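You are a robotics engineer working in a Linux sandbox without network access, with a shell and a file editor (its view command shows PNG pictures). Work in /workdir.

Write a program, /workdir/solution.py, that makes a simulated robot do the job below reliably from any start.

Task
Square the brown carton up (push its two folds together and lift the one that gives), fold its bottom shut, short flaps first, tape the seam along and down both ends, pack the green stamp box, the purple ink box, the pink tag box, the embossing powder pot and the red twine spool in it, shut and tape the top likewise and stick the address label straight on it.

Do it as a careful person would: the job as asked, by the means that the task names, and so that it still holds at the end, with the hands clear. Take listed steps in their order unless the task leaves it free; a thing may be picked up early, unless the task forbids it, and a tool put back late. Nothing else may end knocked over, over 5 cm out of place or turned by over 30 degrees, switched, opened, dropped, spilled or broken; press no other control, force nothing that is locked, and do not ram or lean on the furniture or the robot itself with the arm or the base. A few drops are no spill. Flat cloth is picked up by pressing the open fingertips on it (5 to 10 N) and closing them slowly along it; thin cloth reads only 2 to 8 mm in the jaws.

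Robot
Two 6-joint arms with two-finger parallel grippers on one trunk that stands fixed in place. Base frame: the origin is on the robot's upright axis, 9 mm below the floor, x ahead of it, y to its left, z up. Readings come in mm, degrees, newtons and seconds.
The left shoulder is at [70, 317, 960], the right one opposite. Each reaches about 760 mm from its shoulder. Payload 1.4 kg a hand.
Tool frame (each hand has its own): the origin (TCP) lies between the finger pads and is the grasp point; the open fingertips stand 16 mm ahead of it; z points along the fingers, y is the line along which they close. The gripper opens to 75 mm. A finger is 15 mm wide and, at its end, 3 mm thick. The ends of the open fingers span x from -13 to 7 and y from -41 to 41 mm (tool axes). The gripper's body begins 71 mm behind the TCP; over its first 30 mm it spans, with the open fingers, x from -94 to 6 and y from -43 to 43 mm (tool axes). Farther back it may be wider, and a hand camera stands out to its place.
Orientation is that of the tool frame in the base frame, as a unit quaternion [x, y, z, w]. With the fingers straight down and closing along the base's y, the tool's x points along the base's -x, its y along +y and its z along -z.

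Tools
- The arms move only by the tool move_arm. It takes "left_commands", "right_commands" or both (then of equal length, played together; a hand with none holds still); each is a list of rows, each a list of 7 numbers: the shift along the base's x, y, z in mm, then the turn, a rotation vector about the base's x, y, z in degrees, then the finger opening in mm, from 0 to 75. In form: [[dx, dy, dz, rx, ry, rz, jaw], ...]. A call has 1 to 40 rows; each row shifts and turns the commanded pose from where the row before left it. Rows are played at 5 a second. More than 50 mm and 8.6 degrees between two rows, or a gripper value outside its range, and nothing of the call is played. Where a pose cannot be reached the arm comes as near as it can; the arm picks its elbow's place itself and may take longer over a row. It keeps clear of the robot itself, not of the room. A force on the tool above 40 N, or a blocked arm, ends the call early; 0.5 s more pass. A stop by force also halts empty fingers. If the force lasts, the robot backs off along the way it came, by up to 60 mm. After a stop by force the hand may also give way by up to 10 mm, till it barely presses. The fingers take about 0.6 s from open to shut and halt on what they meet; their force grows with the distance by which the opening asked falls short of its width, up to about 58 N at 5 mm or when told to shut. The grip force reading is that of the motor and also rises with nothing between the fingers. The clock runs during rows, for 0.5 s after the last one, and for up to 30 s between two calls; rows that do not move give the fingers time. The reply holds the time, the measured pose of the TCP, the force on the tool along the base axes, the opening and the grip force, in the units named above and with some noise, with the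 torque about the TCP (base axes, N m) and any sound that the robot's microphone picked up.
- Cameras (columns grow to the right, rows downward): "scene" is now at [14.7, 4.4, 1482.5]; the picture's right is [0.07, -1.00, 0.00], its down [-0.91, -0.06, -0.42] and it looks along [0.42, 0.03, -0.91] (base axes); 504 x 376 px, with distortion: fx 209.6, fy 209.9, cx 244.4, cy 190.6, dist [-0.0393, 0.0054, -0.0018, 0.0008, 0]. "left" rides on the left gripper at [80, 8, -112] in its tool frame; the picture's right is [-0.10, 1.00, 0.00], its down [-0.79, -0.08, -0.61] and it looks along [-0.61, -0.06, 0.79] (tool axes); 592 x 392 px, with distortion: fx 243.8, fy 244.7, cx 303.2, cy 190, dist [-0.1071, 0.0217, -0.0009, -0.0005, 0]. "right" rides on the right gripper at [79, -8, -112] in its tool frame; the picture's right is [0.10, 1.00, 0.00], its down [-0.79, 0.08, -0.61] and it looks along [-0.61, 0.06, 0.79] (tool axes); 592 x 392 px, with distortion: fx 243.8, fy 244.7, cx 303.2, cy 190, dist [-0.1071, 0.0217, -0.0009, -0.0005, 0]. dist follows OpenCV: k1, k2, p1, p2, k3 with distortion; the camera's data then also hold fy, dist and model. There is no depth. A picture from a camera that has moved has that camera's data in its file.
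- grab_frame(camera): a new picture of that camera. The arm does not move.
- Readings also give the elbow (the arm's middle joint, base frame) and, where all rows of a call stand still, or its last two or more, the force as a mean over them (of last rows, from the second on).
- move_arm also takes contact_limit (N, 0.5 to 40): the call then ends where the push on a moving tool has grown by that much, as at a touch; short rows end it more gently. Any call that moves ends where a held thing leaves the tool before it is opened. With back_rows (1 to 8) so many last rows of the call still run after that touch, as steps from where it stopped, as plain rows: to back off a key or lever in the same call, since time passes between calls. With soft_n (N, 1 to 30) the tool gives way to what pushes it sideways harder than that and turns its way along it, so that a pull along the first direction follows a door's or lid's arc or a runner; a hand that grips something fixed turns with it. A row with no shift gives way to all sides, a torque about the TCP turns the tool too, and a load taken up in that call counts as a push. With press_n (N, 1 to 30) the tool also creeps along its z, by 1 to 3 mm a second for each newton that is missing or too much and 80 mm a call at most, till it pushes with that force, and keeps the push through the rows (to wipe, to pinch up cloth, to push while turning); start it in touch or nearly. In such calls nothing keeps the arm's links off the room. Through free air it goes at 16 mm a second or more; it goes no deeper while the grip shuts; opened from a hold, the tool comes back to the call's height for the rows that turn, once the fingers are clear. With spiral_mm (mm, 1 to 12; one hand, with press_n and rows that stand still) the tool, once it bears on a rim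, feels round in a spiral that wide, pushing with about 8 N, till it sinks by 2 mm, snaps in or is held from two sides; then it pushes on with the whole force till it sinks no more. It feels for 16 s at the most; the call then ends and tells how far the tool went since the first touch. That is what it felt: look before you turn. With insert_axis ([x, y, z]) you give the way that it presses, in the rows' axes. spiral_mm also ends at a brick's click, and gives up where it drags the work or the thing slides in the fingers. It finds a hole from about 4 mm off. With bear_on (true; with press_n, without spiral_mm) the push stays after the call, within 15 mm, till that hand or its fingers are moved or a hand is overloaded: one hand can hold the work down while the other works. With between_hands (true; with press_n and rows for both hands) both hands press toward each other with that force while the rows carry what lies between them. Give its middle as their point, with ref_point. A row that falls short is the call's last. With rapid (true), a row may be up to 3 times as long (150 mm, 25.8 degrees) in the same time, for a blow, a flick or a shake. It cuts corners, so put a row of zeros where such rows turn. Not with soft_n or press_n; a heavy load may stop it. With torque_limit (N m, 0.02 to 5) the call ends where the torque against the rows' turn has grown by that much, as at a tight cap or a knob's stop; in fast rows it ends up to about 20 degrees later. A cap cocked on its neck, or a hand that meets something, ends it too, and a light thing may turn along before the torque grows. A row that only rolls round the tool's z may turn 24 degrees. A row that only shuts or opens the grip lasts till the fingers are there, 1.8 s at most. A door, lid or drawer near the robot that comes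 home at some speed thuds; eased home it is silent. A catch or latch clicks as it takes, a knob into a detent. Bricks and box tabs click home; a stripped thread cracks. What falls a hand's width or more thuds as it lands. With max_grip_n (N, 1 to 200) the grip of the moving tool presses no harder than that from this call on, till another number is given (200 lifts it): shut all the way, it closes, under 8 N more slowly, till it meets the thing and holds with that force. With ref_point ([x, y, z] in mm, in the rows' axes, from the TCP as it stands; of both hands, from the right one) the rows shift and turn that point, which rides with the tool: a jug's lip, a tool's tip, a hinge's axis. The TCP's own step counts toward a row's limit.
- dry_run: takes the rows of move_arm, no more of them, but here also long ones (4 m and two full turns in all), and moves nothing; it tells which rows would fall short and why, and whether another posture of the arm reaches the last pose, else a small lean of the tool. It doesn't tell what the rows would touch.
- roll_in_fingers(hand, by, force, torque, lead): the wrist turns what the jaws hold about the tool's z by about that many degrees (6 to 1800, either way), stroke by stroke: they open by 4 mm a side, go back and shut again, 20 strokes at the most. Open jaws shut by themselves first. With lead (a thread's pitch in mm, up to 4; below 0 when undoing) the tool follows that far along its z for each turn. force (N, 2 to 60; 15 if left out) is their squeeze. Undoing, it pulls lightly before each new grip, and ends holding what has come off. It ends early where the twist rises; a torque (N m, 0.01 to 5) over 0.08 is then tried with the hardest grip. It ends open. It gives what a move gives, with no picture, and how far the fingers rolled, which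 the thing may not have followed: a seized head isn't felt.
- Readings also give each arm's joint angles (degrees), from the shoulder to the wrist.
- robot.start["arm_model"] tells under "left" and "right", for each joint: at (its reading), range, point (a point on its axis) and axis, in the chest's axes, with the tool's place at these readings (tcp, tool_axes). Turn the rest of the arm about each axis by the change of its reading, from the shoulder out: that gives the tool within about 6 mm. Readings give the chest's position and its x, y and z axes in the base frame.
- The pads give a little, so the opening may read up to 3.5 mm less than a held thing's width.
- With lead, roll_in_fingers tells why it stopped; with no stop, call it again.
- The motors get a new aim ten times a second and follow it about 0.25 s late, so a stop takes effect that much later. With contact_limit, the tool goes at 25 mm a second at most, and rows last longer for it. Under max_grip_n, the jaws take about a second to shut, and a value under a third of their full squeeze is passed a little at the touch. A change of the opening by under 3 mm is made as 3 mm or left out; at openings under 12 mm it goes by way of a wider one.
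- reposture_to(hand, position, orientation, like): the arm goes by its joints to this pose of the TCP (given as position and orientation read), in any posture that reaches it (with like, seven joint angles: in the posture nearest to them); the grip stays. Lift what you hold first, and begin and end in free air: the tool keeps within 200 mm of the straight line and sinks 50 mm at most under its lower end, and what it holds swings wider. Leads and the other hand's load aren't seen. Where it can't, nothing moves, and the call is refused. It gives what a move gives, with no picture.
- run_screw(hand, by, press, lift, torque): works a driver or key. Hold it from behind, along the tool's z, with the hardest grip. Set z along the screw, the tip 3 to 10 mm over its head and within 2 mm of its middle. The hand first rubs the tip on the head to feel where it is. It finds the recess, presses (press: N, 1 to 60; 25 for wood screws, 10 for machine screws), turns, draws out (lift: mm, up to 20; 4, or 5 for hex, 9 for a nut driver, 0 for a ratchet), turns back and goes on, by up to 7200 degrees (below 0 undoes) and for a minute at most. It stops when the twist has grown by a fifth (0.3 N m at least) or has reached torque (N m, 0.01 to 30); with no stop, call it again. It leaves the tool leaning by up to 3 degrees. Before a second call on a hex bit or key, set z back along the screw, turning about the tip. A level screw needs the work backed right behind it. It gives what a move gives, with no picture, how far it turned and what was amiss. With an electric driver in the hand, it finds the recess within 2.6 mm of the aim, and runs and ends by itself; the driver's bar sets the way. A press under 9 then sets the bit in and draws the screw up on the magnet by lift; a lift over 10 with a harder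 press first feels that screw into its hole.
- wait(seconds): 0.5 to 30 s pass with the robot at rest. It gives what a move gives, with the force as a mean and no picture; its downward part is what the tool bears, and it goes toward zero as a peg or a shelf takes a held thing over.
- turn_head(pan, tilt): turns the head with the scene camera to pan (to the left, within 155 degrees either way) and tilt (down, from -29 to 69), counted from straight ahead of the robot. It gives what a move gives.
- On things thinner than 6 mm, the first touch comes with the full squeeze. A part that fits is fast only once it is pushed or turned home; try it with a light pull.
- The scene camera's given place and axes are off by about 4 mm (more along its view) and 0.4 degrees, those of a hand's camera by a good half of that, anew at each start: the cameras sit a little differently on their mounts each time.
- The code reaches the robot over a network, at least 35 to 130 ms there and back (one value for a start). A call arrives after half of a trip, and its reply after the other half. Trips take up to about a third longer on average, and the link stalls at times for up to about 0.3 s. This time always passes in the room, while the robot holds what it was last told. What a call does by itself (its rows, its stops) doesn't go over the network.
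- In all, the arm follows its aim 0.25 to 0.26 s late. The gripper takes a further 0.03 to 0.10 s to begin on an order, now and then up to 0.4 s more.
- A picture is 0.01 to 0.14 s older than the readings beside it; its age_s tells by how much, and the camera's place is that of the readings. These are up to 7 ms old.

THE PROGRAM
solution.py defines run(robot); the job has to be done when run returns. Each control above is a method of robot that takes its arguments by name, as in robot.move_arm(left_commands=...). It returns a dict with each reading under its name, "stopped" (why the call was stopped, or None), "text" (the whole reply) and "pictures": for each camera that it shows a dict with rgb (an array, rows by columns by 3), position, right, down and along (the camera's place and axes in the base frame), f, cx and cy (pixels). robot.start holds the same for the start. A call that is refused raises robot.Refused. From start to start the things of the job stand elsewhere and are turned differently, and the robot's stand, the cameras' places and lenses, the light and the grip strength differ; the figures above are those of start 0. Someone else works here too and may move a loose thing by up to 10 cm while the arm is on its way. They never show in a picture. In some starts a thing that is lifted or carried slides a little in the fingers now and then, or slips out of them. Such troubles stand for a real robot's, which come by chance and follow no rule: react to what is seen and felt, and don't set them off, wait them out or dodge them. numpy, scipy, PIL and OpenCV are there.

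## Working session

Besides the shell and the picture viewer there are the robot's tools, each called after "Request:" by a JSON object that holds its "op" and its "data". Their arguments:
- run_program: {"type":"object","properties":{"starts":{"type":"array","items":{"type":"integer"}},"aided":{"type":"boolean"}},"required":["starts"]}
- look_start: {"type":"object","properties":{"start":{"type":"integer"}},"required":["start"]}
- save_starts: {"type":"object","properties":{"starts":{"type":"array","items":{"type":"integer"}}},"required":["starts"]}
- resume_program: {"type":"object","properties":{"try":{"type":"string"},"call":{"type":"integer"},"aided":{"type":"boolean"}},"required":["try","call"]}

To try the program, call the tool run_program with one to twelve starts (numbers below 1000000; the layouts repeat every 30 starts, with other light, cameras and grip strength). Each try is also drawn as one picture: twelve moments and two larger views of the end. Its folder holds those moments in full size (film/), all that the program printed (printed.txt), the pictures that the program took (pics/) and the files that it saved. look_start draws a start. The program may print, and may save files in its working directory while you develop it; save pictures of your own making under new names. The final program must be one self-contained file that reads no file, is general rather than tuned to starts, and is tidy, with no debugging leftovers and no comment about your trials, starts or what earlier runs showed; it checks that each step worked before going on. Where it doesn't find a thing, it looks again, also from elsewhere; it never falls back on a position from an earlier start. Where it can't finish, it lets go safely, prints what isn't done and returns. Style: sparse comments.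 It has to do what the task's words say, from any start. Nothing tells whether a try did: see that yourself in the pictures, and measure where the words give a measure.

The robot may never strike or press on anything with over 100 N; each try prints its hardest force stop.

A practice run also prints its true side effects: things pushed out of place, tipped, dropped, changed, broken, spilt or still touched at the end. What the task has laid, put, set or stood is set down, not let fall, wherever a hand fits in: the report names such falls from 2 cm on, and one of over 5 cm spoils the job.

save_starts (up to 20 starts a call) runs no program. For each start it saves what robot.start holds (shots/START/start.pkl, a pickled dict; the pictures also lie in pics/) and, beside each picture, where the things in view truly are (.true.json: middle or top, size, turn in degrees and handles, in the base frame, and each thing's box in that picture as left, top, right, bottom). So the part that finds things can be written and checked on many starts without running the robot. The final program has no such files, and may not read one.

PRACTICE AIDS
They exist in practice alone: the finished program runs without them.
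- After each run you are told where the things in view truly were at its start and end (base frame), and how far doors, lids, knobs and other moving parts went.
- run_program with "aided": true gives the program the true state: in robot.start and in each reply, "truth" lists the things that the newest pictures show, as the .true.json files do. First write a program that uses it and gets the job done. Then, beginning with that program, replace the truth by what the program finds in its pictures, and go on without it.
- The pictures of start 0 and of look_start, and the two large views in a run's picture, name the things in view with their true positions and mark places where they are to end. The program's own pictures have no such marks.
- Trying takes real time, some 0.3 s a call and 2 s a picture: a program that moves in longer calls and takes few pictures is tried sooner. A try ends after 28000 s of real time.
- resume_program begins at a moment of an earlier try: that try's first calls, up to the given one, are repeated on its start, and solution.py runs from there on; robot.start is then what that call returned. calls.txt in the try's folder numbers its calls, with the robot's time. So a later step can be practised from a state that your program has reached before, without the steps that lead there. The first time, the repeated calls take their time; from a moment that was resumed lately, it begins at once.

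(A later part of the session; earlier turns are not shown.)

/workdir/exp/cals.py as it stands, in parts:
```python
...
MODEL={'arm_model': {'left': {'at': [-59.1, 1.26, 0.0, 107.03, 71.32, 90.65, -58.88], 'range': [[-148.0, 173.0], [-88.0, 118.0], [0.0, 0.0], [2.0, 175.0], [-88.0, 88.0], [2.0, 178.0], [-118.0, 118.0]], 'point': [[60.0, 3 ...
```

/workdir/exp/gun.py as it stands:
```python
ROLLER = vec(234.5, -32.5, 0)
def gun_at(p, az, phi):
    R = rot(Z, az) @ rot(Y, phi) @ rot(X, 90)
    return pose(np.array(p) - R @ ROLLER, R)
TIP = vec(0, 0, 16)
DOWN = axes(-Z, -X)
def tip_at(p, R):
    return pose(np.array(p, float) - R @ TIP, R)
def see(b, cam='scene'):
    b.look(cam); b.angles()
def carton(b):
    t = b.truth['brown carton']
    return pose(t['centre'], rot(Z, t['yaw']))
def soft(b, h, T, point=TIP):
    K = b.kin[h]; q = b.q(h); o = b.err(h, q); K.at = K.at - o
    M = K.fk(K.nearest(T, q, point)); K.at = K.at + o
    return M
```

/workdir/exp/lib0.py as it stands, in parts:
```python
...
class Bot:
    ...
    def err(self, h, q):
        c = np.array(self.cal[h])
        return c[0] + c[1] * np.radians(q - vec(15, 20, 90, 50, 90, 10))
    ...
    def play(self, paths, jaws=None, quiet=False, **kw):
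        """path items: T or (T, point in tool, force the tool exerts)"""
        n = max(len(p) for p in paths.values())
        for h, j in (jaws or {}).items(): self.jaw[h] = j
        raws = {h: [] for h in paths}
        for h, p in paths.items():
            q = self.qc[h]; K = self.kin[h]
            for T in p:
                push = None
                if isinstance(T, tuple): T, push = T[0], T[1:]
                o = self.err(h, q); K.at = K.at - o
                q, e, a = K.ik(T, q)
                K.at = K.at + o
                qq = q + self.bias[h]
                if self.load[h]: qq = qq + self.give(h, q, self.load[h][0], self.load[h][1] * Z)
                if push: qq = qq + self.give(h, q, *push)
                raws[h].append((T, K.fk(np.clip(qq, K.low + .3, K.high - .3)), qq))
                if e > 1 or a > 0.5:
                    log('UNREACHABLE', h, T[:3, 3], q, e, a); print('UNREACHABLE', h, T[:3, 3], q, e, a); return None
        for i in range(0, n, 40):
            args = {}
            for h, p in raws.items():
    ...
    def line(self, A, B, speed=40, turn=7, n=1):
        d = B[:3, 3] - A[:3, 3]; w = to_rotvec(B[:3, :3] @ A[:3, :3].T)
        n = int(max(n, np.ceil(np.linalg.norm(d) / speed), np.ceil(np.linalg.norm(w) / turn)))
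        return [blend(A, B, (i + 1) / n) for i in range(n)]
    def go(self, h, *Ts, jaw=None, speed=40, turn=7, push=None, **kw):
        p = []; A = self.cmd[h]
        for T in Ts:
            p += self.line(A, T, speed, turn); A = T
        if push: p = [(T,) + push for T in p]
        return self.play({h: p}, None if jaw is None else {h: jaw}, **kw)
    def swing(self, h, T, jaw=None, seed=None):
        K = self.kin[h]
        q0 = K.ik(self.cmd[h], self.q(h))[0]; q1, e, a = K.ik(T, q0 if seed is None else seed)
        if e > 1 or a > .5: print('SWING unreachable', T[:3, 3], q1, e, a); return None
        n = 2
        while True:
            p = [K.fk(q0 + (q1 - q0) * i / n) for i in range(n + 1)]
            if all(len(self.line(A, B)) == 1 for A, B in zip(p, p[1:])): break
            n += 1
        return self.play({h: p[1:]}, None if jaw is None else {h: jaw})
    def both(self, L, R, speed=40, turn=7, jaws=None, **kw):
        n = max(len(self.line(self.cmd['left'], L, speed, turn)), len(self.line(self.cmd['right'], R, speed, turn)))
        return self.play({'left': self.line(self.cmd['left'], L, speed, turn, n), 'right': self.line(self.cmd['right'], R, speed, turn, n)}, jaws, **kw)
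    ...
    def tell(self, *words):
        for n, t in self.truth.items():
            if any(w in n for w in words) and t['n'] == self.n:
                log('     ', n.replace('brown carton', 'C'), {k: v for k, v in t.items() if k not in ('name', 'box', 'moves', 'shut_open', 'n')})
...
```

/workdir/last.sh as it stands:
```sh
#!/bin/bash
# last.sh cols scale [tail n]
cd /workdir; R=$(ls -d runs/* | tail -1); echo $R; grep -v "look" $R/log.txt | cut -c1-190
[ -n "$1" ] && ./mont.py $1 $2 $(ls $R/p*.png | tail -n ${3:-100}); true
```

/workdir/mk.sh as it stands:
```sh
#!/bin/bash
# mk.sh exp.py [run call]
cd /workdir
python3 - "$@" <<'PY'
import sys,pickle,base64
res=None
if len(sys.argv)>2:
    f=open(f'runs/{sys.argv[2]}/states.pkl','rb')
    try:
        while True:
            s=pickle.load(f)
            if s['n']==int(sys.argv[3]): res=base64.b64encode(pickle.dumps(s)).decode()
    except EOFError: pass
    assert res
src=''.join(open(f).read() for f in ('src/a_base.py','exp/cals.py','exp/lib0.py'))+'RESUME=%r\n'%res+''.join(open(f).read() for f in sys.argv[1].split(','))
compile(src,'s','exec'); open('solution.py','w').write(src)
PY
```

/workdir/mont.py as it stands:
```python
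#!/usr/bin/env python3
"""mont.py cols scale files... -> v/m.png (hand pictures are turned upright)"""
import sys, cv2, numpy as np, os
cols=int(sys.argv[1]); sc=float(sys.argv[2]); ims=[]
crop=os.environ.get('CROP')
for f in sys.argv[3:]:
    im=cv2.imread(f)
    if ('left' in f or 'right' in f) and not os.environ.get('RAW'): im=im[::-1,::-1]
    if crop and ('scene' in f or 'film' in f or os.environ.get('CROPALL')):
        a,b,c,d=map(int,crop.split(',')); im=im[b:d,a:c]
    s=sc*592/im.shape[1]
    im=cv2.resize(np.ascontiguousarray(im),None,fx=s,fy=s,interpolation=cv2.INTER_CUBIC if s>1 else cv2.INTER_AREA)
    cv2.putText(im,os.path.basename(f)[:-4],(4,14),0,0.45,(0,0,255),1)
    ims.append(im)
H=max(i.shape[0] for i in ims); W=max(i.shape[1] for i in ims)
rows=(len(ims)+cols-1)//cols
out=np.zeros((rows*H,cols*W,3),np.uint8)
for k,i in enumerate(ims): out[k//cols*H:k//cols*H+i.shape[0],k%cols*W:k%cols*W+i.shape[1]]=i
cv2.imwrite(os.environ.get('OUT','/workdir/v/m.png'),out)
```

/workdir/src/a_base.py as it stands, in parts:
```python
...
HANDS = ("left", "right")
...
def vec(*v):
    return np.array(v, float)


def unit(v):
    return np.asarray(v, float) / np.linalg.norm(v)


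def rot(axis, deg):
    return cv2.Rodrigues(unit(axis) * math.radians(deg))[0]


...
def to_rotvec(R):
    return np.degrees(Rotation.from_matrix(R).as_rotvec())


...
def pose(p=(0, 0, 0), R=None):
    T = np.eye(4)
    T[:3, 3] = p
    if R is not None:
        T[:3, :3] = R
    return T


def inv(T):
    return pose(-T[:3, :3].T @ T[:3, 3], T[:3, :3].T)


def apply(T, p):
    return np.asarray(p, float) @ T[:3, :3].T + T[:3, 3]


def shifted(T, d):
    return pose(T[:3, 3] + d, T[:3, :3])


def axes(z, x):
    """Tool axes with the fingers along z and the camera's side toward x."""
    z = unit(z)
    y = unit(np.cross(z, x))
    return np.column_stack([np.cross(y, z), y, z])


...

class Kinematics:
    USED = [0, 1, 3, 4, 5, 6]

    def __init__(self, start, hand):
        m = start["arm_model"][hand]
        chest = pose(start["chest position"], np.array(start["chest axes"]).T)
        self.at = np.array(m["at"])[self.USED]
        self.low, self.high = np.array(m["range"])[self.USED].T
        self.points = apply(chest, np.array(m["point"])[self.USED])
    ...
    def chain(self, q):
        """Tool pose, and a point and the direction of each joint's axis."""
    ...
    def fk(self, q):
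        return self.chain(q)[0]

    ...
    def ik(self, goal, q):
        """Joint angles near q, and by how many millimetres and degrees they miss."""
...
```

View /workdir/v/m.png

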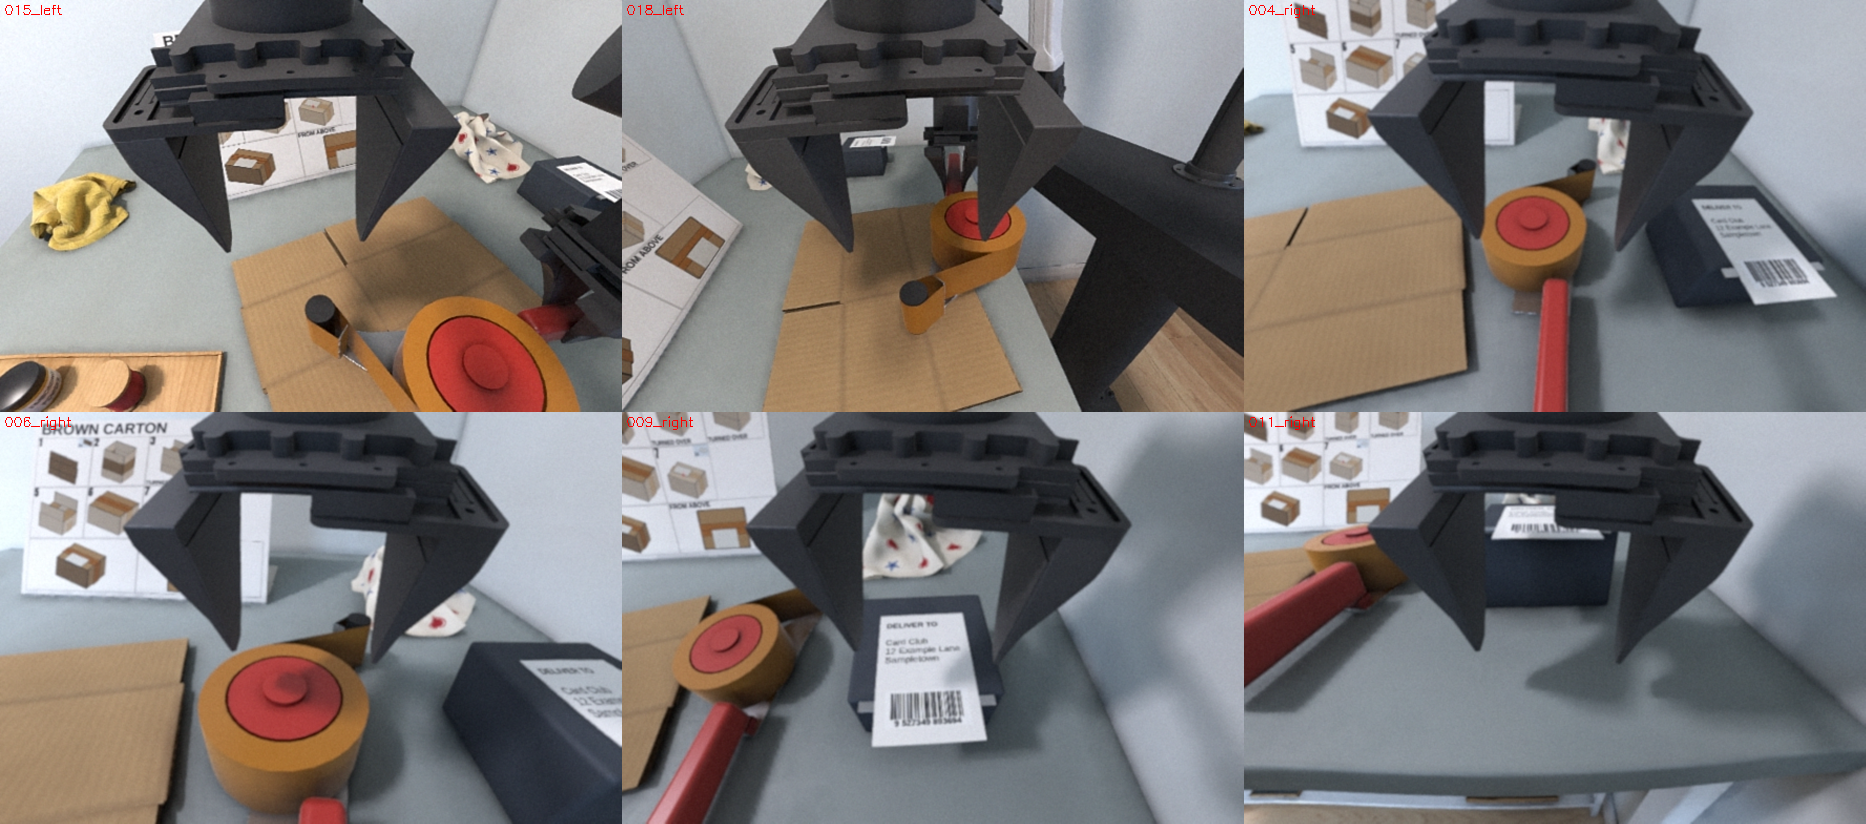

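```bash
cd /workdir && cat > exp/reach2.py <<'EOF'
exec(open('src/a_base.py').read()); exec(open('exp/cals.py').read()); exec(open('exp/gun.py').read())
np.set_printoptions(precision=0,suppress=True,linewidth=200)
K=Kinematics(MODEL,'right')
def path(c,az,H):
    d=rot(Z,az)@X; c=vec(c[0],c[1],0)
    return [gun_at(c+d*s+Z*(H+dz),az,ph) for s,dz,ph in ((140,-55,88),(125,25,88),(0,12,50),(-117,12,35),(-125,-60,35),(-125,-60,55))]
def margin(Ts,seeds=((20,20,90,50,90,0),(0,30,80,30,140,-90),(0,30,80,30,40,90))):
    best=(-99,None)
    for s in seeds:
        q=vec(*s); m=99; qs=[]
        for T in Ts:
            q,e,a=K.ik(T,q); qs.append(q)
            m=min(m,(q-K.low-vec(0,0,10,0,0,0)).min(),(K.high-q).min()) if e<1 and a<.5 else min(m,-e-a)
            if m<-20: break
        if m>best[0]: best=(m,qs)
        if m>0: break
    return best
if __name__=='__main__':
  for name,H0 in (('nat50',pose((30,0,-4),rot(Y,-50)@DOWN)),('nat35',pose((40,0,-4),rot(Y,-35)@DOWN)),('rev0',pose((40,0,-4),rot(Z,180)@DOWN)),('rev30',pose((40,0,-4),rot(Y,-30)@rot(Z,180)@DOWN))):
    print(name)
    azs=(0,15,30,45,60,75) if name[0]=='n' else (-135,-120,-105,-90,-75,-60)
    print('   az',azs)
    for c in ((400,-50),(400,50),(450,-50),(450,50)):
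        print('  ',c,[np.array([max(-9,margin([G@H0 for G in path(c,az,740+H)])[0]) for az in azs]) for H in (181,113)])
EOF
OMP_NUM_THREADS=1 python3 exp/reach2.py
```

```text
nat50
   az (0, 15, 30, 45, 60, 75)
   (400, -50) [array([-9, -9, -9, -9, -9, -9]), array([-9, -9, -9, -9, -9, -9])]
   (400, 50) [array([-9, -9, -9, -9, -9, -9]), array([-9, -9, -9, -9, -9, -9])]
   (450, -50) [array([-9, -9, -9, -9, -9, -9]), array([-9, -9, -9, -9, -9, -9])]
   (450, 50) [array([-9, -9, -9, -9, -9, -9]), array([-9, -9, -9, -9, -9, -9])]
nat35
   az (0, 15, 30, 45, 60, 75)
   (400, -50) [array([-9, -9, -9, -9, -9, -9]), array([-9, -9, -9, -9, -9, -9])]
   (400, 50) [array([-9, -9, -9, -9, -9, -9]), array([-9, -9, -9, -9, -9, -9])]
   (450, -50) [array([-9, -9, -9, -9, -9, -9]), array([-9, -9, -9, -9, -9, -9])]
   (450, 50) [array([-9, -9, -9, -9, -9, -9]), array([-9, -9, -9, -9, -9, -9])]
rev0
   az (-135, -120, -105, -90, -75, -60)
   (400, -50) [array([-9., -9., -9., 16., 25., 34.]), array([-9., -9., -9., 10., 17., 23.])]
   (400, 50) [array([-9., -9., -9., -9., -9., 33.]), array([-9., -9., -9., -9., 10., 28.])]
   (450, -50) [array([-9., -9., -9., 12., 30., 37.]), array([-9., -9., -9., 19., 27., 24.])]
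   (450, 50) [array([-9., -9., -9., -9., -9., 39.]), array([-9., -9., -9., -9., -9., 30.])]
rev30
   az (-135, -120, -105, -90, -75, -60)
   (400, -50) [array([-9., -9., -9., -9., -9., 18.]), array([-9., -9., -9., -9., -9., 18.])]
   (400, 50) [array([-9, -9, -9, -9, -9, -9]), array([-9, -9, -9, -9, -9, -9])]
   (450, -50) [array([-9., -9., -9., -9., -9., 21.]), array([-9., -9., -9., -9., -9., 21.])]
   (450, 50) [array([-9, -9, -9, -9, -9, -9]), array([-9, -9, -9, -9, -9, -9])]
```

```bash
cd /workdir && cat > exp/aik.py <<'EOF'
exec(open('/workdir/src/a_base.py').read()); exec(open('/workdir/exp/cals.py').read()); exec(open('/workdir/exp/gun.py').read())
np.set_printoptions(precision=1,suppress=True,linewidth=200)
KK={h:Kinematics(MODEL,h) for h in HANDS}
if __name__=='__main__':
  for h in HANDS:
    K=KK[h]; T,p,d=K.chain(vec(0,0,90,0,90,0)); print(h); print(np.c_[p,d.round(3)]); print(T.round(2))
EOF
python3 exp/aik.py
```

```text
left
[[  60.1  299.8  919.1    0.     0.    -1. ]
 [  80.1  299.7  960.     0.     1.     0. ]
 [  80.1  299.7 1224.     0.     1.    -0. ]
 [ 325.1  299.7 1284.     0.     1.    -0. ]
 [ 399.1  299.7 1323.4    0.    -0.     1. ]
 [ 434.4  299.7 1283.9   -1.     0.     0. ]]
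[[  -0.     0.     1.   565.4]
 [  -0.     1.    -0.   299.7]
 [  -1.    -0.    -0.  1240. ]
 [   0.     0.     0.     1. ]]
right
[[  59.9 -300.2  919.1    0.     0.     1. ]
 [  79.9 -300.1  960.     0.     1.     0. ]
 [  79.9 -300.3 1224.     0.     1.     0. ]
 [ 324.9 -300.3 1284.     0.     1.     0. ]
 [ 398.9 -300.3 1323.6    0.    -0.    -1. ]
 [ 434.2 -300.3 1284.1    1.    -0.     0. ]]
[[   0.     0.     1.   565.2]
 [  -0.     1.    -0.  -300.3]
 [  -1.    -0.     0.  1240.1]
 [   0.     0.     0.     1. ]]
```

```bash
cd /workdir && cat > exp/aik.py <<'EOF'
exec(open('/workdir/src/a_base.py').read()); exec(open('/workdir/exp/cals.py').read()); exec(open('/workdir/exp/gun.py').read())
np.set_printoptions(precision=1,suppress=True,linewidth=200)
KK={h:Kinematics(MODEL,h) for h in HANDS}
def solve(h,T):
    K=KK[h]; side=1 if h=='left' else -1
    x,z=T[...,:3,0],T[...,:3,2]
    W=T[...,:3,3]-166.3*z-44*x-vec(60,300*side,960)
    az=np.arctan2(W[...,1],W[...,0]); o=0*az
    e=np.stack([np.cos(az),np.sin(az),o],-1); n=np.stack([-np.sin(az),np.cos(az),o],-1)
    dot=lambda a,b:(a*b).sum(-1)
    P=np.arctan2(-z[...,2],dot(z,e)); psi=np.arcsin(np.clip(dot(z,n),-1,1))
    x0=-np.sin(P)[...,None]*e-np.cos(P)[...,None]*Z
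    roll=np.arctan2(dot(np.cross(x0,x),z),dot(x0,x))
    r=dot(W,e)-20-74*np.cos(P); hh=W[...,2]+74*np.sin(P)
    L1,L2=264,math.hypot(245,60); D=np.hypot(r,hh)
    c=(D*D-L1*L1-L2*L2)/(2*L1*L2); bend=np.arccos(np.clip(c,-1,1))
    q2=np.arctan2(r,hh)-np.arctan2(L2*np.sin(bend),L1+L2*np.cos(bend)); q3=bend+math.atan2(60,245)
    q=np.degrees(np.stack([-side*az,q2,q3,P-q2-q3+np.pi/2,np.pi/2+side*psi,-side*roll],-1))
    m=np.minimum(np.minimum(q-K.low,K.high-q).min(-1),(L1+L2-D)/2)
    return q,m
if __name__=='__main__':
    for h in HANDS:
        for q in (vec(20,30,70,50,60,30),vec(-20,50,40,-20,160,-100)): print(solve(h,KK[h].fk(q)))
    def path(c,az,H):
        d=rot(Z,az)@X; c=vec(c[0],c[1],0)
        return np.array([gun_at(c+d*s+Z*(H+dz),az,ph) for s,dz,ph in ((130,-55,85),(120,15,80),(0,12,50),(-117,12,35),(-125,-60,35),(-125,-60,55))])
    xs=np.arange(330,520,45); ys=np.arange(-200,201,50)
    for name,H0 in (('nat50',pose((45,0,-4),rot(Y,-50)@DOWN)),('nat25',pose((45,0,-4),rot(Y,-25)@DOWN)),('nat0',pose((45,0,-4),DOWN))):
        print(name,ys)
        for x in xs:
            row=[]
            for y in ys:
                r=[(min(solve('right',path((x,y),az,740+H)@H0)[1].min() for H in (181,113)),az) for az in range(-180,180,10)]
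                row.append('%4d@%-4d'%max(r))
            print(x,' '.join(row))
    print(solve('right',path((400,-50),30,921)@pose((45,0,-4),rot(Y,-50)@DOWN)))
EOF
python3 exp/aik.py
```

```text
(array([20., 30., 70., 50., 60., 30.]), np.float64(30.43240054190511))
(array([ -20.,   50.,   40.,  -20.,  160., -100.]), np.float64(6.7411099543923))
(array([20., 30., 70., 50., 60., 30.]), np.float64(30.494897652620892))
(array([ -20. ,   50. ,   39.9,  -19.9,  160. , -100. ]), np.float64(6.703578362846798))
nat50 [-200 -150 -100  -50    0   50  100  150  200]
330  -33@-70   -35@30    -31@40    -30@30    -11@20    -19@20    -24@10    -25@10    -37@0   
375  -32@20    -25@0     -25@20    -12@10    -14@10    -21@10    -29@10    -30@0     -36@0   
420  -22@0     -27@10    -13@0     -14@0     -17@0     -23@0     -30@0     -36@-10   -37@-10 
465  -17@-20   -18@-10   -16@-10   -19@-10   -23@-10   -27@-10   -32@-10   -41@-20   -43@-20 
510  -21@-30   -21@-20   -21@-20   -26@-20   -29@-20   -32@-20   -35@-20   -44@-20   -49@-30 
nat25 [-200 -150 -100  -50    0   50  100  150  200]
330  -34@-20   -41@-20   -27@-10    -6@20    -15@20    -14@20     -8@20    -14@20    -22@10  
375  -30@-30    -7@0      -9@10    -17@20    -17@20    -10@10    -14@10    -16@10    -22@10  
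420  -15@-10   -13@0     -17@0     -15@10    -12@0     -16@0     -19@0     -22@0     -26@0   
465  -12@-10   -14@-20   -11@-10   -13@0     -12@0     -14@0     -20@0     -27@0     -32@-10 
510  -10@-20   -11@-20   -14@-10   -11@-10   -15@-10   -18@-10   -23@-10   -27@-10   -36@-10 
nat0 [-200 -150 -100  -50    0   50  100  150  200]
330  -57@-50   -57@-40   -57@-30   -57@-20   -57@-10   -56@30    -57@30    -56@40    -57@40  
375  -57@-50   -57@-40   -57@-30   -57@-20   -57@20    -57@20    -57@30    -57@30    -57@40  
420  -57@-50   -57@-40   -57@-30   -57@10    -57@10    -57@20    -56@30    -57@30    -57@30  
465  -56@-10   -57@-10   -57@0     -57@10    -57@10    -57@20    -57@20    -57@20    -57@20  
510  -57@-10   -57@-10   -57@0     -56@10    -57@10    -56@20    -57@20    -57@10    -57@0   
(array([[ 20.8,  63.7,  13.8, 105.3,  49.8,  78. ],
       [ 20.2,  56.2,  13.8, 108.4,  49. ,  77.2],
       [ 10.8,  -5.8, 105. ,  57.5,  39.7,  66.8],
       [-16.8, -32.4, 132.5,  84.9,  26.2,  18.6],
       [-19.6, -30.1, 148.2,  72.6,  26.6,  12.3],
       [ -0.1, -22. , 129.2,  67.5,  39.1,  49.3]]), array([-47.2, -47. ,  30.5,   3.1,  15.4,  20.5]))
```

```bash
cd /workdir && cat > exp/reach3.py <<'EOF'
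__name__='x'; exec(open('/workdir/exp/aik.py').read())
def path(c,az,H):
    d=rot(Z,az)@X; c=vec(c[0],c[1],0)
    return np.array([gun_at(c+d*s+Z*(H+dz),az,ph) for s,dz,ph in ((140,-55,88),(120,15,85),(0,12,55),(-117,12,38),(-125,-60,38),(-125,-60,55))])
xs=(360,400,440,480); ys=(-100,-50,0,50,100); azs=(-75,-60,-45,-30,-15)
for p in (-20,0,25):
    H0=pose((40,0,-4),rot(Y,-p)@rot(Z,180)@DOWN)
    print('rev',p,ys,azs)
    for x in xs:
        print(x,' | '.join(' '.join('%3d'%max(-9,min(solve('right',path((x,y),az,740+H)@H0)[1].min() for H in (181,113))) for az in azs) for y in ys))
print(solve('right',path((440,0),-45,853)@pose((40,0,-4),rot(Z,180)@DOWN))[0])
EOF
python3 exp/reach3.py
```

```text
rev -20 (-100, -50, 0, 50, 100) (-75, -60, -45, -30, -15)
360  -9  -9  -9  -9  -9 |  -9  -9  -9  -9  -9 |  -9  -9  -9  -9  -9 |  -9  -9  -9  -9  -9 |  -9  -9  -9  -8  -9
400  -9  -9  -9  -9  -9 |  -9  -9  -9  -9  -9 |  -9  -9  -9  -9  -9 |  -9  -9  -9  -9  -9 |  -9  -9  -6  -6  -9
440  -9  -9  -9  -9  -9 |  -9  -9  -9  -9  -9 |  -9  -9  -9  -9  -9 |  -9  -9  -5  -9  -9 |  -9  -7  -1  -4  -9
480  -9  -9  -9  -9  -9 |  -9  -9  -9  -9  -9 |  -9  -8  -7  -9  -9 |  -9  -5   0  -9  -9 |  -9  -2   4  -2  -9
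rev 0 (-100, -50, 0, 50, 100) (-75, -60, -45, -30, -15)
360   8  15   5  -5  -9 |   9  19  11   0  -9 |  12  21  18   7  -4 |   0  25  26  13   2 |  -9  11  29  20   8
400  15  16   5  -6  -9 |  16  23  11   0  -9 |  19  27  18   7  -4 |  -1  27  26  13   2 |  -9   9  32  20   8
440  23  17   5  -5  -9 |  24  24  12   0  -9 |  17  28  19   7  -3 |  -6  29  26  14   2 |  -9   7  35  21   9
480  27  19   7  -4  -9 |  27  26  13   2  -8 |  11  31  20   8  -1 |  -9  26  27  15   4 |  -9   3  36  21   7
rev 25 (-100, -50, 0, 50, 100) (-75, -60, -45, -30, -15)
360  -4  17  22  25   8 |  -9  17  22  29  16 |  -9  -3  23  31  23 |  -9  -9  19  32  18 |  -9  -9  -2  30  11
400   0  20  27  24   4 |  -9  20  27  33  11 |  -9   0  27  31   9 |  -9  -9  22  25   4 |  -9  -9   0  18  -2
440   2  24  33  19  -5 |  -9  23  32  19  -4 |  -9   1  31  16  -5 |  -9  -9  23  11  -9 |  -9  -9   0   4  -9
480   0  28  26   3  -9 |  -9  22  25   4  -9 |  -9   0  22   1  -9 |  -9  -9  16  -3  -9 |  -9  -9   0  -9  -9
[[ 10.3  23.  121.8 -54.8  55.3  -2. ]
 [ 14.4  10.8 119.1 -39.8  59.4  -5. ]
 [ 54.6   4.8 133.8 -48.6  99.6 -35. ]
 [ 80.6  23.8 120.6 -54.4 125.6 -52. ]
 [ 81.6  36.7 122.  -68.7 126.6 -52. ]
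 [ 74.3  24.4 129.4 -63.8 119.3 -35. ]]
```

```bash
cd /workdir
tail -22 runs/006_start9/solution.py | cut -c1-200;  tail -22 runs/007_start9/solution.py | cut -c1-200
```

```text
KNOWN = {'stopped', 'text', 'time_s', 'chest position', 'chest axes', 'head pan, tilt', 'truth', 'pictures'}
KNOWN_END = ('_position', '_orientation', '_ft_force', '_wrist_torque', '_width', '_grasp_force', '_joint angles', '_elbow', "tool's z of")
def run(robot):
    b = Bot(robot, 9)
    g = b.truth['red tape gun']
    G0 = pose(g['handles'][0], rot(Z, g['yaw']))
    lam = 20
    H = pose((10, 0, -2), rot(Y, -lam) @ axes(-Z, -X))
    b.both(pose((300, 300, 1000), axes(-Z, -X)), shifted(G0 @ H, 120 * Z), jaws={'right': 70, 'left': 75})
    b.look('right')
    b.go('right', G0 @ H, speed=15); b.look('right')
    b.grip('right', 0); b.look('right'); b.tell('gun')
    b.go('right', shifted(G0 @ H, 150 * Z), speed=20); b.look('right'); b.tell('gun')
    b.r = robot.wait(seconds=1); log(b.r['right_ft_force'], b.r['right_wrist_torque'])
    G = pose((330, -120, 850), rot(Z, 70))
    b.go('right', shifted(G, 60 * Z) @ H, G @ H, speed=25); b.look('scene'); b.tell('gun')
    head = apply(G, (232, -30, 25))
    for az, el, dist in [(-20, 88, 190), (-60, 88, 190), (-20, 60, 190), (-100, 50, 190)]:
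        d = rot(Z, az) @ rot(Y, el) @ X
        R = rot(Z, az) @ rot(Y, el - 70) @ axes(-Z, -X)
        cam = head - dist * d
        if b.go('left', pose(cam - R @ vec(80, 8, -112), R)): b.look('left'); b.tell('gun')
    H = pose((30, 0, -4), rot(Y, -35) @ axes(-Z, -X))
    b.both(pose((300, 300, 1000), axes(-Z, -X)), shifted(G0 @ H, 120 * Z - 6 * Y), jaws={'right': 70, 'left': 75})
    b.go('right', shifted(G0 @ H, -6 * Y), speed=15)
    b.grip('right', 0)
    b.load['right'] = (apply(inv(H), (105, 10, 0)), 3.2)
    b.go('right', shifted(G0 @ H, 150 * Z + 50 * X), speed=20); b.look('right'); b.tell('gun')
    tip = apply(inv(H), ROLLER)
    az = 30; d = rot(Z, az) @ X
    p0 = vec(560, 0, 752 + 12)
    def gun(s, up, phi, f=0, speed=10):
        b.go('right', gun_at(p0 - s * d + up * Z, az, phi) @ H, speed=speed, turn=3, push=(tip, -f * Z))
        log('      roller', apply(b.at('right'), tip) - p0)
    b.swing('right', gun_at(p0 + 80 * Z, az, 60) @ H)
    b.go('left', pose((490, 110, 790), rot(Z, -60) @ rot(Y, -10) @ axes(-Z, -X)))
    gun(0, 15, 60); b.look('left'); b.look('scene'); b.tell('gun', 'tape')
    gun(0, 0, 60, 6); b.look('left'); b.tell('tape'); b.angles()
    for s in (30, 60, 90):
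        gun(s, 0, 60, 6); b.look('left'); b.tell('tape'); b.angles()
    gun(120, 20, 60); b.look('left'); b.tell('tape'); b.angles()
    gun(120, 50, 60); b.look('left'); b.tell('tape'); b.angles()
    gun(100, 70, 60); b.look('left'); b.tell('tape'); b.angles()
    gun(80, 100, 60); b.look('left'); b.look('scene'); b.tell('tape'); b.angles()
```

```bash
cd /workdir && cat >> exp/gun.py <<'EOF'
def hold_pose(side, P, out=0, off=(0, 0, 0), beta=35):
    """In a frame with x ahead, y along the carton's length to the left."""
    n = -side * Y; m = rot(Y, P) @ X; s, c = math.sin(math.radians(beta)), math.cos(math.radians(beta))
    return tip_at(vec(*off) - n * (112 + out), axes(c * n + s * m, c * m - s * n))
SIDE = {'left': 1, 'right': -1}
def carry(b, frames, holds, force):
    force = np.broadcast_to(force, len(frames))
    return b.play({h: [(F @ holds[h], TIP, -SIDE[h] * f * F[:3, 1]) for F, f in zip(frames, force)] for h in HANDS})
EOF
cat > exp/e13.py <<'EOF'
def run(robot):
    b = Bot(robot, 9)
    A = pose((511, 67, 816.5), rot(Z, 2))
    off = (0, 0, 20)
    def at(F, P, out, up=0): return [shifted(F @ hold_pose(SIDE[h], P, out, off), up * Z) for h in HANDS]
    b.go('right', soft(b, 'right', shifted(b.cmd['right'], -170 * Y)))
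    b.both(*at(A, 40, 40, 90), jaws={'left': 70, 'right': 70}); b.both(*at(A, 0, 20), speed=20); see(b); see(b, 'left')
    holds = {h: hold_pose(SIDE[h], 0, 0, off) for h in HANDS}
    b.both(*at(A, 0, 0), speed=5)
    carry(b, [A] * 4, holds, (2, 4, 6, 8)); see(b)
    B = pose((440, 0, 739 + 125), rot(Z, 10) @ rot(Y, 90))
    A1, B1 = shifted(A, 85 * Z), shifted(B, 40 * Z)
    carry(b, b.line(A, A1, 15) + b.line(A1, B1, 15, 5), holds, 8); see(b); see(b, 'left')
    carry(b, b.line(B1, shifted(B, -3 * Z), 6), holds, 8); see(b)
    carry(b, [B] * 4, holds, (6, 4, 2, 0))
    b.both(*at(B, 0, 40), speed=10); see(b); see(b, 'right'); b.tell('brown')
EOF
./mk.sh exp/gun.py,exp/e13.py 015_start9 46 && python3 fake.py 9
```

```text
UNREACHABLE right [511.1 -12.6 960.5] [24.4 76.   2.  88.  65.6 30.3] 57.58125703231033 13.083938922114596
UNREACHABLE right [511.   15.1 959. ] [27.9 74.7  2.  83.  68.2 28.4] 47.37920279344286 10.320631860522543
UNREACHABLE left [498.8 224.5 854.2] [ -2.7  45.3 145.9 -88.   44.8 -74.3] 25.558786343204293 6.736030772550198
UNREACHABLE left [499.9 210.8 858.5] [  0.9  41.4 146.5 -88.   50.2 -70.6] 7.342402876575819 1.8702225938613612
UNREACHABLE left [497.5 191.7 836.5] [ -0.3  59.9 141.9 -88.   38.7 -86.6] 86.35315929227048 23.832017058107557
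UNREACHABLE left [497.5 191.7 850.7] [ -0.3  56.3 142.6 -88.   38.7 -86.5] 76.22621109858004 21.03430512335444
UNREACHABLE right [ 481.4 -119.7  907.8] [   9.4  118.     2.    88.    33.1 -105.2] 328.2774131693609 21.089330961029273
UNREACHABLE right [ 481.4 -119.7  873.2] [   9.4  118.     2.    88.    33.1 -104.4] 293.81351040774143 21.584578877824907
UNREACHABLE right [510.   12.8 956.3] [26.9 74.7  2.  82.7 65.4 29. ] 39.652045408894594 8.679167033660018
```

```bash
cd /workdir && python3 - <<'EOF'
s=open('src/a_base.py').read()
i=s.index('class Kinematics')
s=s[:i]+'''def dot(a, b):
    return (a * b).sum(-1)


class Kinematics:
    """A base yaw, three parallel pitch joints, then a wrist yaw and a roll whose axes meet."""

    USED = [0, 1, 3, 4, 5, 6]
    LEVEL = vec(0, 0, 90, 0, 90, 0)

    def __init__(self, start, hand):
        m = start["arm_model"][hand]
        chest = pose(start["chest position"], np.array(start["chest axes"]).T)
        self.at = np.array(m["at"])[self.USED]
        self.low, self.high = np.array(m["range"])[self.USED].T
        self.points = apply(chest, np.array(m["point"])[self.USED])
        self.dirs = np.array([unit(chest[:3, :3] @ m["axis"][i]) for i in self.USED])
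        R = Rotation.from_matrix(chest[:3, :3] @ np.array(m["tool_axes"]).T).as_matrix()
        self.tool = pose(apply(chest, m["tcp"]), R)
        T, p, d = self.chain(self.LEVEL)
        self.base = vec(p[0, 0], p[0, 1], p[1, 2])
        self.shoulder, self.upper, self.fore = p[1, 0] - p[0, 0], p[2, 2] - p[1, 2], p[3] - p[2]
        self.wrist = p[4, 0] - p[3, 0]
        self.centre = apply(inv(T), p[3] + self.wrist * X)
        self.signs = np.sign([d[0, 2], d[4, 2], d[5, 0]])

    def chain(self, q):
        """Tool pose, and a point and the direction of each joint's axis."""
        T = np.eye(4)
        points, dirs = [], []
        for p, d, a in zip(self.points, self.dirs, np.asarray(q) - self.at):
            points.append(T[:3, :3] @ p + T[:3, 3])
            dirs.append(T[:3, :3] @ d)
            R = cv2.Rodrigues(d * math.radians(a))[0]
            T = T @ pose(p - R @ p, R)
        return T @ self.tool, np.array(points), np.array(dirs)

    def fk(self, q):
        return self.chain(q)[0]

    def jacobian(self, q):
        """Millimetres and degrees of the tool for each degree of a joint."""
        T, points, dirs = self.chain(q)
        return T, np.vstack([np.radians(np.cross(dirs, T[:3, 3] - points)).T, dirs.T])

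    def solve(self, T):
        """Joint angles for one or many poses, and the degrees left to the nearest limit."""
        x, z = T[..., :3, 0], T[..., :3, 2]
        W = T[..., :3, 3] + T[..., :3, :3] @ self.centre - self.base
        yaw = np.arctan2(W[..., 1], W[..., 0])
        out = np.stack([np.cos(yaw), np.sin(yaw), 0 * yaw], -1)
        pitch = np.arctan2(-z[..., 2], dot(z, out))
        aside = np.arcsin(np.clip(dot(z, np.cross(Z, out)), -1, 1))
        under = -np.sin(pitch)[..., None] * out - np.cos(pitch)[..., None] * Z
        roll = np.arctan2(dot(np.cross(under, x), z), dot(under, x))
        r = dot(W, out) - self.shoulder - self.wrist * np.cos(pitch)
        h = W[..., 2] + self.wrist * np.sin(pitch)
        a, b, span = self.upper, np.linalg.norm(self.fore), np.hypot(r, h)
        bend = np.arccos(np.clip((span ** 2 - a * a - b * b) / (2 * a * b), -1, 1))
        shoulder = np.arctan2(r, h) - np.arctan2(b * np.sin(bend), a + b * np.cos(bend))
        elbow = bend + math.atan2(self.fore[2], self.fore[0])
        q = np.degrees(np.stack([self.signs[0] * yaw, shoulder, elbow, pitch - shoulder - elbow + np.pi / 2,
                                 np.pi / 2 + self.signs[1] * aside, self.signs[2] * roll], -1))
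        return q, np.minimum(np.minimum(q - self.low, self.high - q).min(-1), (a + b - span) / 1.5)

    def nearest(self, goal, point, margin=6):
        """The reachable pose most like the goal that has a point of the tool in the same place."""
        q, left = self.solve(goal)
        if left >= margin:
            return goal
        low, high = self.low + margin, self.high - margin
        low[2] = 35

        def miss(q):
            T = self.fk(q)
            return np.r_[apply(T, point) - apply(goal, point), 0.1 * to_rotvec(T[:3, :3] @ goal[:3, :3].T)]

        return self.fk(least_squares(miss, np.clip(q, low + 0.1, high - 0.1), bounds=(low, high), xtol=1e-5).x)
'''
open('src/a_base.py','w').write(s)
s=open('exp/lib0.py').read()
s=s.replace('''                o = self.err(h, q); K.at = K.at - o
                q, e, a = K.ik(T, q)
                K.at = K.at + o
''','''                q, m = K.solve(T); q = q - self.err(h, q); e, a = 1 - m, 0
''')
s=s.replace("q0 = K.ik(self.cmd[h], self.q(h))[0]; q1, e, a = K.ik(T, q0 if seed is None else seed)","q0 = K.solve(self.cmd[h])[0]; q1, m = K.solve(T); e, a = 1 - m, 0")
open('exp/lib0.py','w').write(s)
s=open('exp/gun.py').read()
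i=s.index('def soft'); j=s.index('def hold_pose')
s=s[:i]+"def soft(b, h, T, point=TIP):\n    return b.kin[h].nearest(T, point)\n"+s[j:]
s=s.replace("beta=35):","beta=35, cam=1):").replace("c * m - s * n))","cam * (c * m - s * n)))")
open('exp/gun.py','w').write(s)
open('exp/aik.py','w').write('''exec(open('/workdir/src/a_base.py').read()); exec(open('/workdir/exp/cals.py').read()); exec(open('/workdir/exp/gun.py').read())
np.set_printoptions(precision=1,suppress=True,linewidth=200)
KK={h:Kinematics(MODEL,h) for h in HANDS}
def solve(h,T): return KK[h].solve(np.asarray(T))
''')
EOF
cat > exp/reach4.py <<'EOF'
exec(open('/workdir/exp/aik.py').read())
print(solve('left',KK['left'].fk(vec(20,30,70,50,60,30))),solve('right',KK['right'].fk(vec(20,30,70,50,60,30))))
Ps=np.arange(-90,271,10)
for cam in (1,-1):
  for beta in (0,15,30,45):
    print('cam',cam,'beta',beta)
    for z in (830,900):
      row=[]
      for x in (380,440,500):
       for y in (0,80):
        m=np.min([solve(h,[pose((x,y,z))@hold_pose(SIDE[h],P,0,(0,0,0),beta,cam) for P in Ps])[1] for h in HANDS],0)
        ok=Ps[m>5]; row.append('%4d..%-4d'%(ok.min(),ok.max()) if len(ok) else '    --    ')
      print('   ',z,' '.join(row))
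EOF
python3 exp/reach4.py
```

```text
(array([20., 30., 70., 50., 60., 30.]), np.float64(38.00252665150257)) (array([20., 30., 70., 50., 60., 30.]), np.float64(38.000121114712506))
cam 1 beta 0
    830     --         --         --         --         --         --    
    900     --         --         --         --         --         --    
cam 1 beta 15
    830   40..140      --       30..130      --       20..120      --    
    900   20..130      --       20..120      --       10..110      --    
cam 1 beta 30
    830   40..130    40..120    30..120    30..110    20..110    20..100 
    900   20..120    20..110    20..110    20..100    10..100    10..90  
cam 1 beta 45
    830   40..130    40..120    30..120    30..110    20..100    20..100 
    900   30..120    30..110    20..110    20..100    10..100    10..90  
cam -1 beta 0
    830     --         --         --         --         --         --    
    900     --         --         --         --         --         --    
cam -1 beta 15
    830   20..150    40..40     10..140    30..50      0..120    30..50  
    900   10..140    30..40     10..130    30..50      0..120    30..50  
cam -1 beta 30
    830   30..140    40..60     20..130    20..70     10..120    10..100 
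    900   20..130    20..60     10..120    10..70      0..110     0..100 
cam -1 beta 45
    830   30..130    30..120    30..120    30..110    20..110    20..100 
    900   20..120    20..60     20..110    20..100    10..100    10..100 
```

```bash
cd /workdir && cat > exp/e13.py <<'EOF'
def run(robot):
    b = Bot(robot, 9)
    A = pose((511, 67, 816.5), rot(Z, 2))
    off = (0, 0, 10)
    def at(F, P, out, up=0): return [soft(b, h, shifted(F @ hold_pose(SIDE[h], P, out, off, 30), up * Z)) for h in HANDS]
    b.go('right', soft(b, 'right', shifted(b.cmd['right'], -30 * Y)), soft(b, 'right', shifted(b.cmd['right'], -170 * Y)))
    b.both(*at(A, 50, 40, 90), jaws={'left': 40, 'right': 40}); b.both(*at(A, 25, 20), speed=20); see(b); see(b, 'left')
    holds = {h: hold_pose(SIDE[h], 25, 0, off, 30) for h in HANDS}
    b.both(*at(A, 25, 0), speed=5)
    carry(b, [A] * 4, holds, (2, 4, 6, 8)); see(b)
    B = pose((440, 0, 739 + 125), rot(Z, 0) @ rot(Y, 88))
    A1, B1 = shifted(A, 85 * Z), shifted(B, 35 * Z)
    carry(b, b.line(A, A1, 15) + b.line(A1, B1, 15, 5), holds, 8); see(b); see(b, 'left')
    carry(b, b.line(B1, shifted(B, -3 * Z), 6), holds, 8); see(b)
    carry(b, [B] * 4, holds, (6, 4, 2, 0))
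    b.both(*at(B, 25, 40), speed=10); see(b); see(b, 'right'); b.tell('wall')
EOF
./mk.sh exp/gun.py,exp/e13.py 015_start9 46 && python3 fake.py 9
```

```text
Traceback (most recent call last):
  File "/workdir/fake.py", line 24, in <module>
    ns['run'](R())
    ~~~~~~~~~^^^^^
  File "<string>", line 325, in run
  File "<string>", line 271, in go
  File "<string>", line 252, in play
  File "<string>", line 180, in call
  File "/workdir/fake.py", line 19, in move_arm
    s.T[h]=ns['pose'](s.T[h][:3,3]+r[:3],ns['from_rotvec'](r[3:6])@s.T[h][:3,:3]); q=s.K[h].ik(s.T[h],q)[0]; s.r[h+'_width']=r[6]
                                                                                     ^^^^^^^^^
AttributeError: 'Kinematics' object has no attribute 'ik'. Did you mean: 'fk'?
```

```bash
cd /workdir && sed -i 's/s.K\[h\].ik(s.T\[h\],q)\[0\]/s.K[h].solve(s.T[h])[0]/' fake.py && python3 fake.py 9
```

```text
(no output)
```

Request:
{"op": "resume_program", "data": {"try": "015_start9", "call": 46, "aided": true}}

```text
start 9: the program ran to its end; ended at 92 s after 17 calls; force stops 0; side effects: carton back is still touched; picture: runs/017_start9/film.png
truly, at the start (base frame, mm): brown carton middle [471.0, 29.0, 742.0], turned -91.0 degrees; green stamp box middle [448.0, 426.0, 762.0], turned -21.0 degrees; brown carton inside top [426.0, 30.0, 819.0], turned -91.0 degrees; purple ink box middle [417.0, 344.0, 760.0], turned -21.0 degrees; pink tag box middle [385.0, 259.0, 758.0], turned -21.0 degrees; embossing powder pot middle [510.0, 358.0, 766.0], turned -21.0 degrees; red twine spool middle [476.0, 269.0, 767.0], turned -21.0 degrees; address label middle [432.0, -468.0, 816.0], turned -102.0 degrees; red tape gun middle [393.0, -287.0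, 770.0], turned -11.0 degrees; label feeder middle [458.0, -474.0, 778.0], turned -102.0 degrees; brown carton right bottom flap middle [382.0, -150.0, 745.0], turned to -0.0 degrees (shut 90.0, open 0.0); brown carton back bottom flap middle [379.0, -119.0, 752.0], turned to 0.0 degrees (shut 90.0, open 0.0); order goods board middle [449.0, 327.0, 746.0], turned -21.0 degrees; brown carton back wall middle [468.0, -121.0, 752.0], turned to 178.0 degrees (shut 90.0, open 0.0); brown carton back top flap middle [556.0, -123.0, 752.0], turned to 0.0 degrees (shut 90.0, open 0.0)
truly, at the end (base frame, mm): brown carton middle [477.0, 67.0, 742.0], turned -86.0 degrees; green stamp box middle [438.0, 444.0, 762.0], turned -17.0 degrees; purple ink box middle [412.0, 360.0, 760.0], turned -17.0 degrees; pink tag box middle [386.0, 274.0, 758.0], turned -17.0 degrees; embossing powder pot middle [504.0, 380.0, 766.0], turned -17.0 degrees; red twine spool middle [476.0, 289.0, 767.0], turned -17.0 degrees; brown carton back wall middle [474.0, 102.0, 892.0], turned to 76.8 degrees (shut 90.0, open 0.0); brown carton back bottom flap middle [386.0, 96.0, 892.0], turned to 0.2 degrees (shut 90.0, open 0.0); brown carton left wall middle [469.0, 191.0, 817.0], turned to 103.2 degrees (shut 90.0, open 0.0); brown carton back top flap middle [563.0, 107.0, 892.0], turned to 0.2 degrees (shut 90.0, open 0.0); brown carton left bottom flap middle [384.0, 185.0, 817.0], turned to -0.0 degrees (shut 90.0, open 0.0); brown carton left top flap middle [553.0, 196.0, 817.0], turned to 0.0 degrees (shut 90.0, open 0.0); brown carton right wall middle [482.0, -22.0, 818.0], turned to 103.2 degrees (shut 90.0, open 0.0); brown carton right bottom flap middle [398.0, -28.0, 818.0],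 turned to -0.0 degrees (shut 90.0, open 0.0); red tape gun middle [393.0, -287.0, 770.0], turned -11.0 degrees; brown carton right top flap middle [567.0, -17.0, 818.0], turned to -0.0 degrees (shut 90.0, open 0.0)
truly, parts that move: brown carton right bottom flap turns from 90 (shut) to 0 (open) degrees: -0 at the start, -0 to -0 on the way, -0 at the end; brown carton back bottom flap turns from 90 (shut) to 0 (open) degrees: 0 at the start, 0 to 0.2 on the way, 0.2 at the end; brown carton back wall turns from 90 (shut) to 0 (open) degrees: 178 at the start, 76.8 to 178 on the way, 76.8 at the end; brown carton back top flap turns from 90 (shut) to 0 (open) degrees: 0 at the start, 0 to 0.2 on the way, 0.2 at the end; brown carton right wall turns from 90 (shut) to 0 (open) degrees: 86.2 at the start, 78.2 to 103.2 on the way, 103.2 at the end; brown carton right top flap turns from 90 (shut) to 0 (open) degrees: -0 at the start, -0 to -0 on the way, -0 at the end; brown carton left wall turns from 90 (shut) to 0 (open) degrees: 86.2 at the start, 78.2 to 103.2 on the way, 103.2 at the end; brown carton left bottom flap turns from 90 (shut) to 0 (open) degrees: -0 at the start, -0 to -0 on the way, -0 at the end
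```

```bash
cd /workdir && ./last.sh 4 0.8 8
```

```text
runs/017_start9
47 t72 r [512 -146 957] err [1.3 2.6 -3.1] [-0.1 0.4 -0.3] F [-8 -1 -3] push [-0.3 -0.8 1.1] w 0.0 
48 t76 l [502 233 925] err [1.6 0.5 2.5] [0.3 -0.3 0.4] F [1 1 2] push [-0.4 -0.4 0 ] w 40.1 
48 t76 r [512 -99 925] err [0.4 0.4 2.1] [-0.1 -0.2 -0.2] F [1 0 2] push [0.1 0.4 -0 ] w 40.1 
49 t78 l [501 213 832] err [2 0.5 2.3] [0.1 -0.3 0.1] F [-2 1 5] push [-0.3 0.3 0.3] w 40.1 
49 t78 r [512 -82 833] err [3.1 -2.5 3.6] [0.4 0.1 0.1] F [-0 -0 3] push [1.4 0.8 -0.1] w 40.1 
       BW=93 LB=0 LT=0 LW=86 RB=0 RT=0 RW=86 ([510.0, 72.0, 742.0], -88.0, 0)
       BB=0 BT=0 BW=93 LB=0 LT=0 LW=86 RB=0 RT=0 RW=86 ([510.0, 72.0, 742.0], -88.0, 0)
52 t79 l [501 192 832] err [1.5 -0.2 1.8] [0.2 -0 -0 ] F [-1 1 4] push [-0.3 0.5 0.8] w 40.1 
52 t79 r [509 -63 831] err [0.5 -3.5 1.4] [-0.3 0.1 -0.1] F [-1 -2 2] push [2.2 2.5 -0.3] w 40.1 
53 t81 l [499 188 832] err [-0.8 -5 2.3] [-0.3 -0.5 -1 ] F [-1 8 0] push [-1 -6.2 -0 ] w 39.9 
53 t81 r [507 -58 832] err [-1.1 1.5 2.6] [0.3 -0 0.6] F [-1 -8 1] push [1 8.7 -0.4] w 40.1 
       BB=0 BT=0 BW=90 FT=0 LB=0 LT=0 LW=89 RB=0 RT=0 RW=89 ([510.0, 73.0, 742.0], -87.0, 0)
55 t86 l [451 99 921] err [-2.2 -26.6 14 ] [-5.5 -0.8 -1.1] F [2 1 -0] push [-0.6 -0.2 0.2] w 40.1 
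55 t86 r [450 -99 921] err [-2.7 26.5 13.9] [5.2 -1 1.5] F [-10 3 -1] push [0.2 0.6 -0 ] w 40.1 
       BB=0 BT=0 BW=96 FB=0 LB=0 LT=0 LW=83 RB=0 RT=0 RW=83 ([476.0, 67.0, 742.0], -86.0, 0)
       BB=0 BT=0 BW=96 FB=0 LB=0 LT=0 LW=83 RB=0 RT=0 RW=83 ([476.0, 67.0, 742.0], -86.0, 0)
58 t89 l [453 89 910] err [0.3 -36.4 41.3] [-10.2 -1.4 -0.4] F [4 1 6] push [-0.5 -0.1 -5 ] w 39.7 
58 t89 r [452 -99 885] err [-0.8 26.5 16.7] [5.2 -1.2 1.6] F [-0 1 1] push [0.4 1.5 -0.7] w 40.1 
       BB=0 BT=0 BW=101 FB=0 LB=0 LT=0 LW=78 RB=0 RT=0 RW=78 ([476.0, 67.0, 742.0], -86.0, 0)
60 t90 l [454 101 911] err [1.2 -25.1 39.4] [-8.3 -0.4 0.6] F [0 -2 7] push [0.2 4 -7 ] w 39.5 
60 t90 r [453 -125 873] err [-0.6 0.8 1.1] [0.1 0.2 0 ] F [-1 0 -0] push [0.2 -0 -0.2] w 40.1 
61 t92 l [451 151 910] err [-2 -14.6 37.9] [-5.8 1.4 2.7] F [-5 -0 8] push [-0.1 0.3 -8 ] w 39.5 
61 t92 r [453 -165 874] err [-0.2 1.1 2.6] [0.2 0 0 ] F [-4 2 0] push [0.1 0.2 -0.5] w 40.1 
       BB=0 BT=0 BW=77 LB=0 LT=0 LW=102 RB=0 RT=0 RW=102 ([477.0, 67.0, 742.0], -86.0, 0)
       BB=0 BT=0 BW=76 LB=0 LT=0 LW=103 RB=0 RT=0 RW=103 ([477.0, 67.0, 742.0], -86.0, 0)
      C back wall {'centre': [474.0, 102.0, 892.0], 'axis': [-1.0, -0.06, 0.0], 'pivot': [481.0, -3.0, 890.0], 'now': 76.8}
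      C left wall {'centre': [469.0, 191.0, 817.0], 'axis': [-1.0, -0.06, 0.0], 'pivot': [468.0, 206.0, 890.0], 'now': 103.2}
      C right wall {'centre': [482.0, -22.0, 818.0], 'axis': [-1.0, -0.06, 0.0], 'pivot': [483.0, -38.0, 744.0], 'now': 103.2}
```

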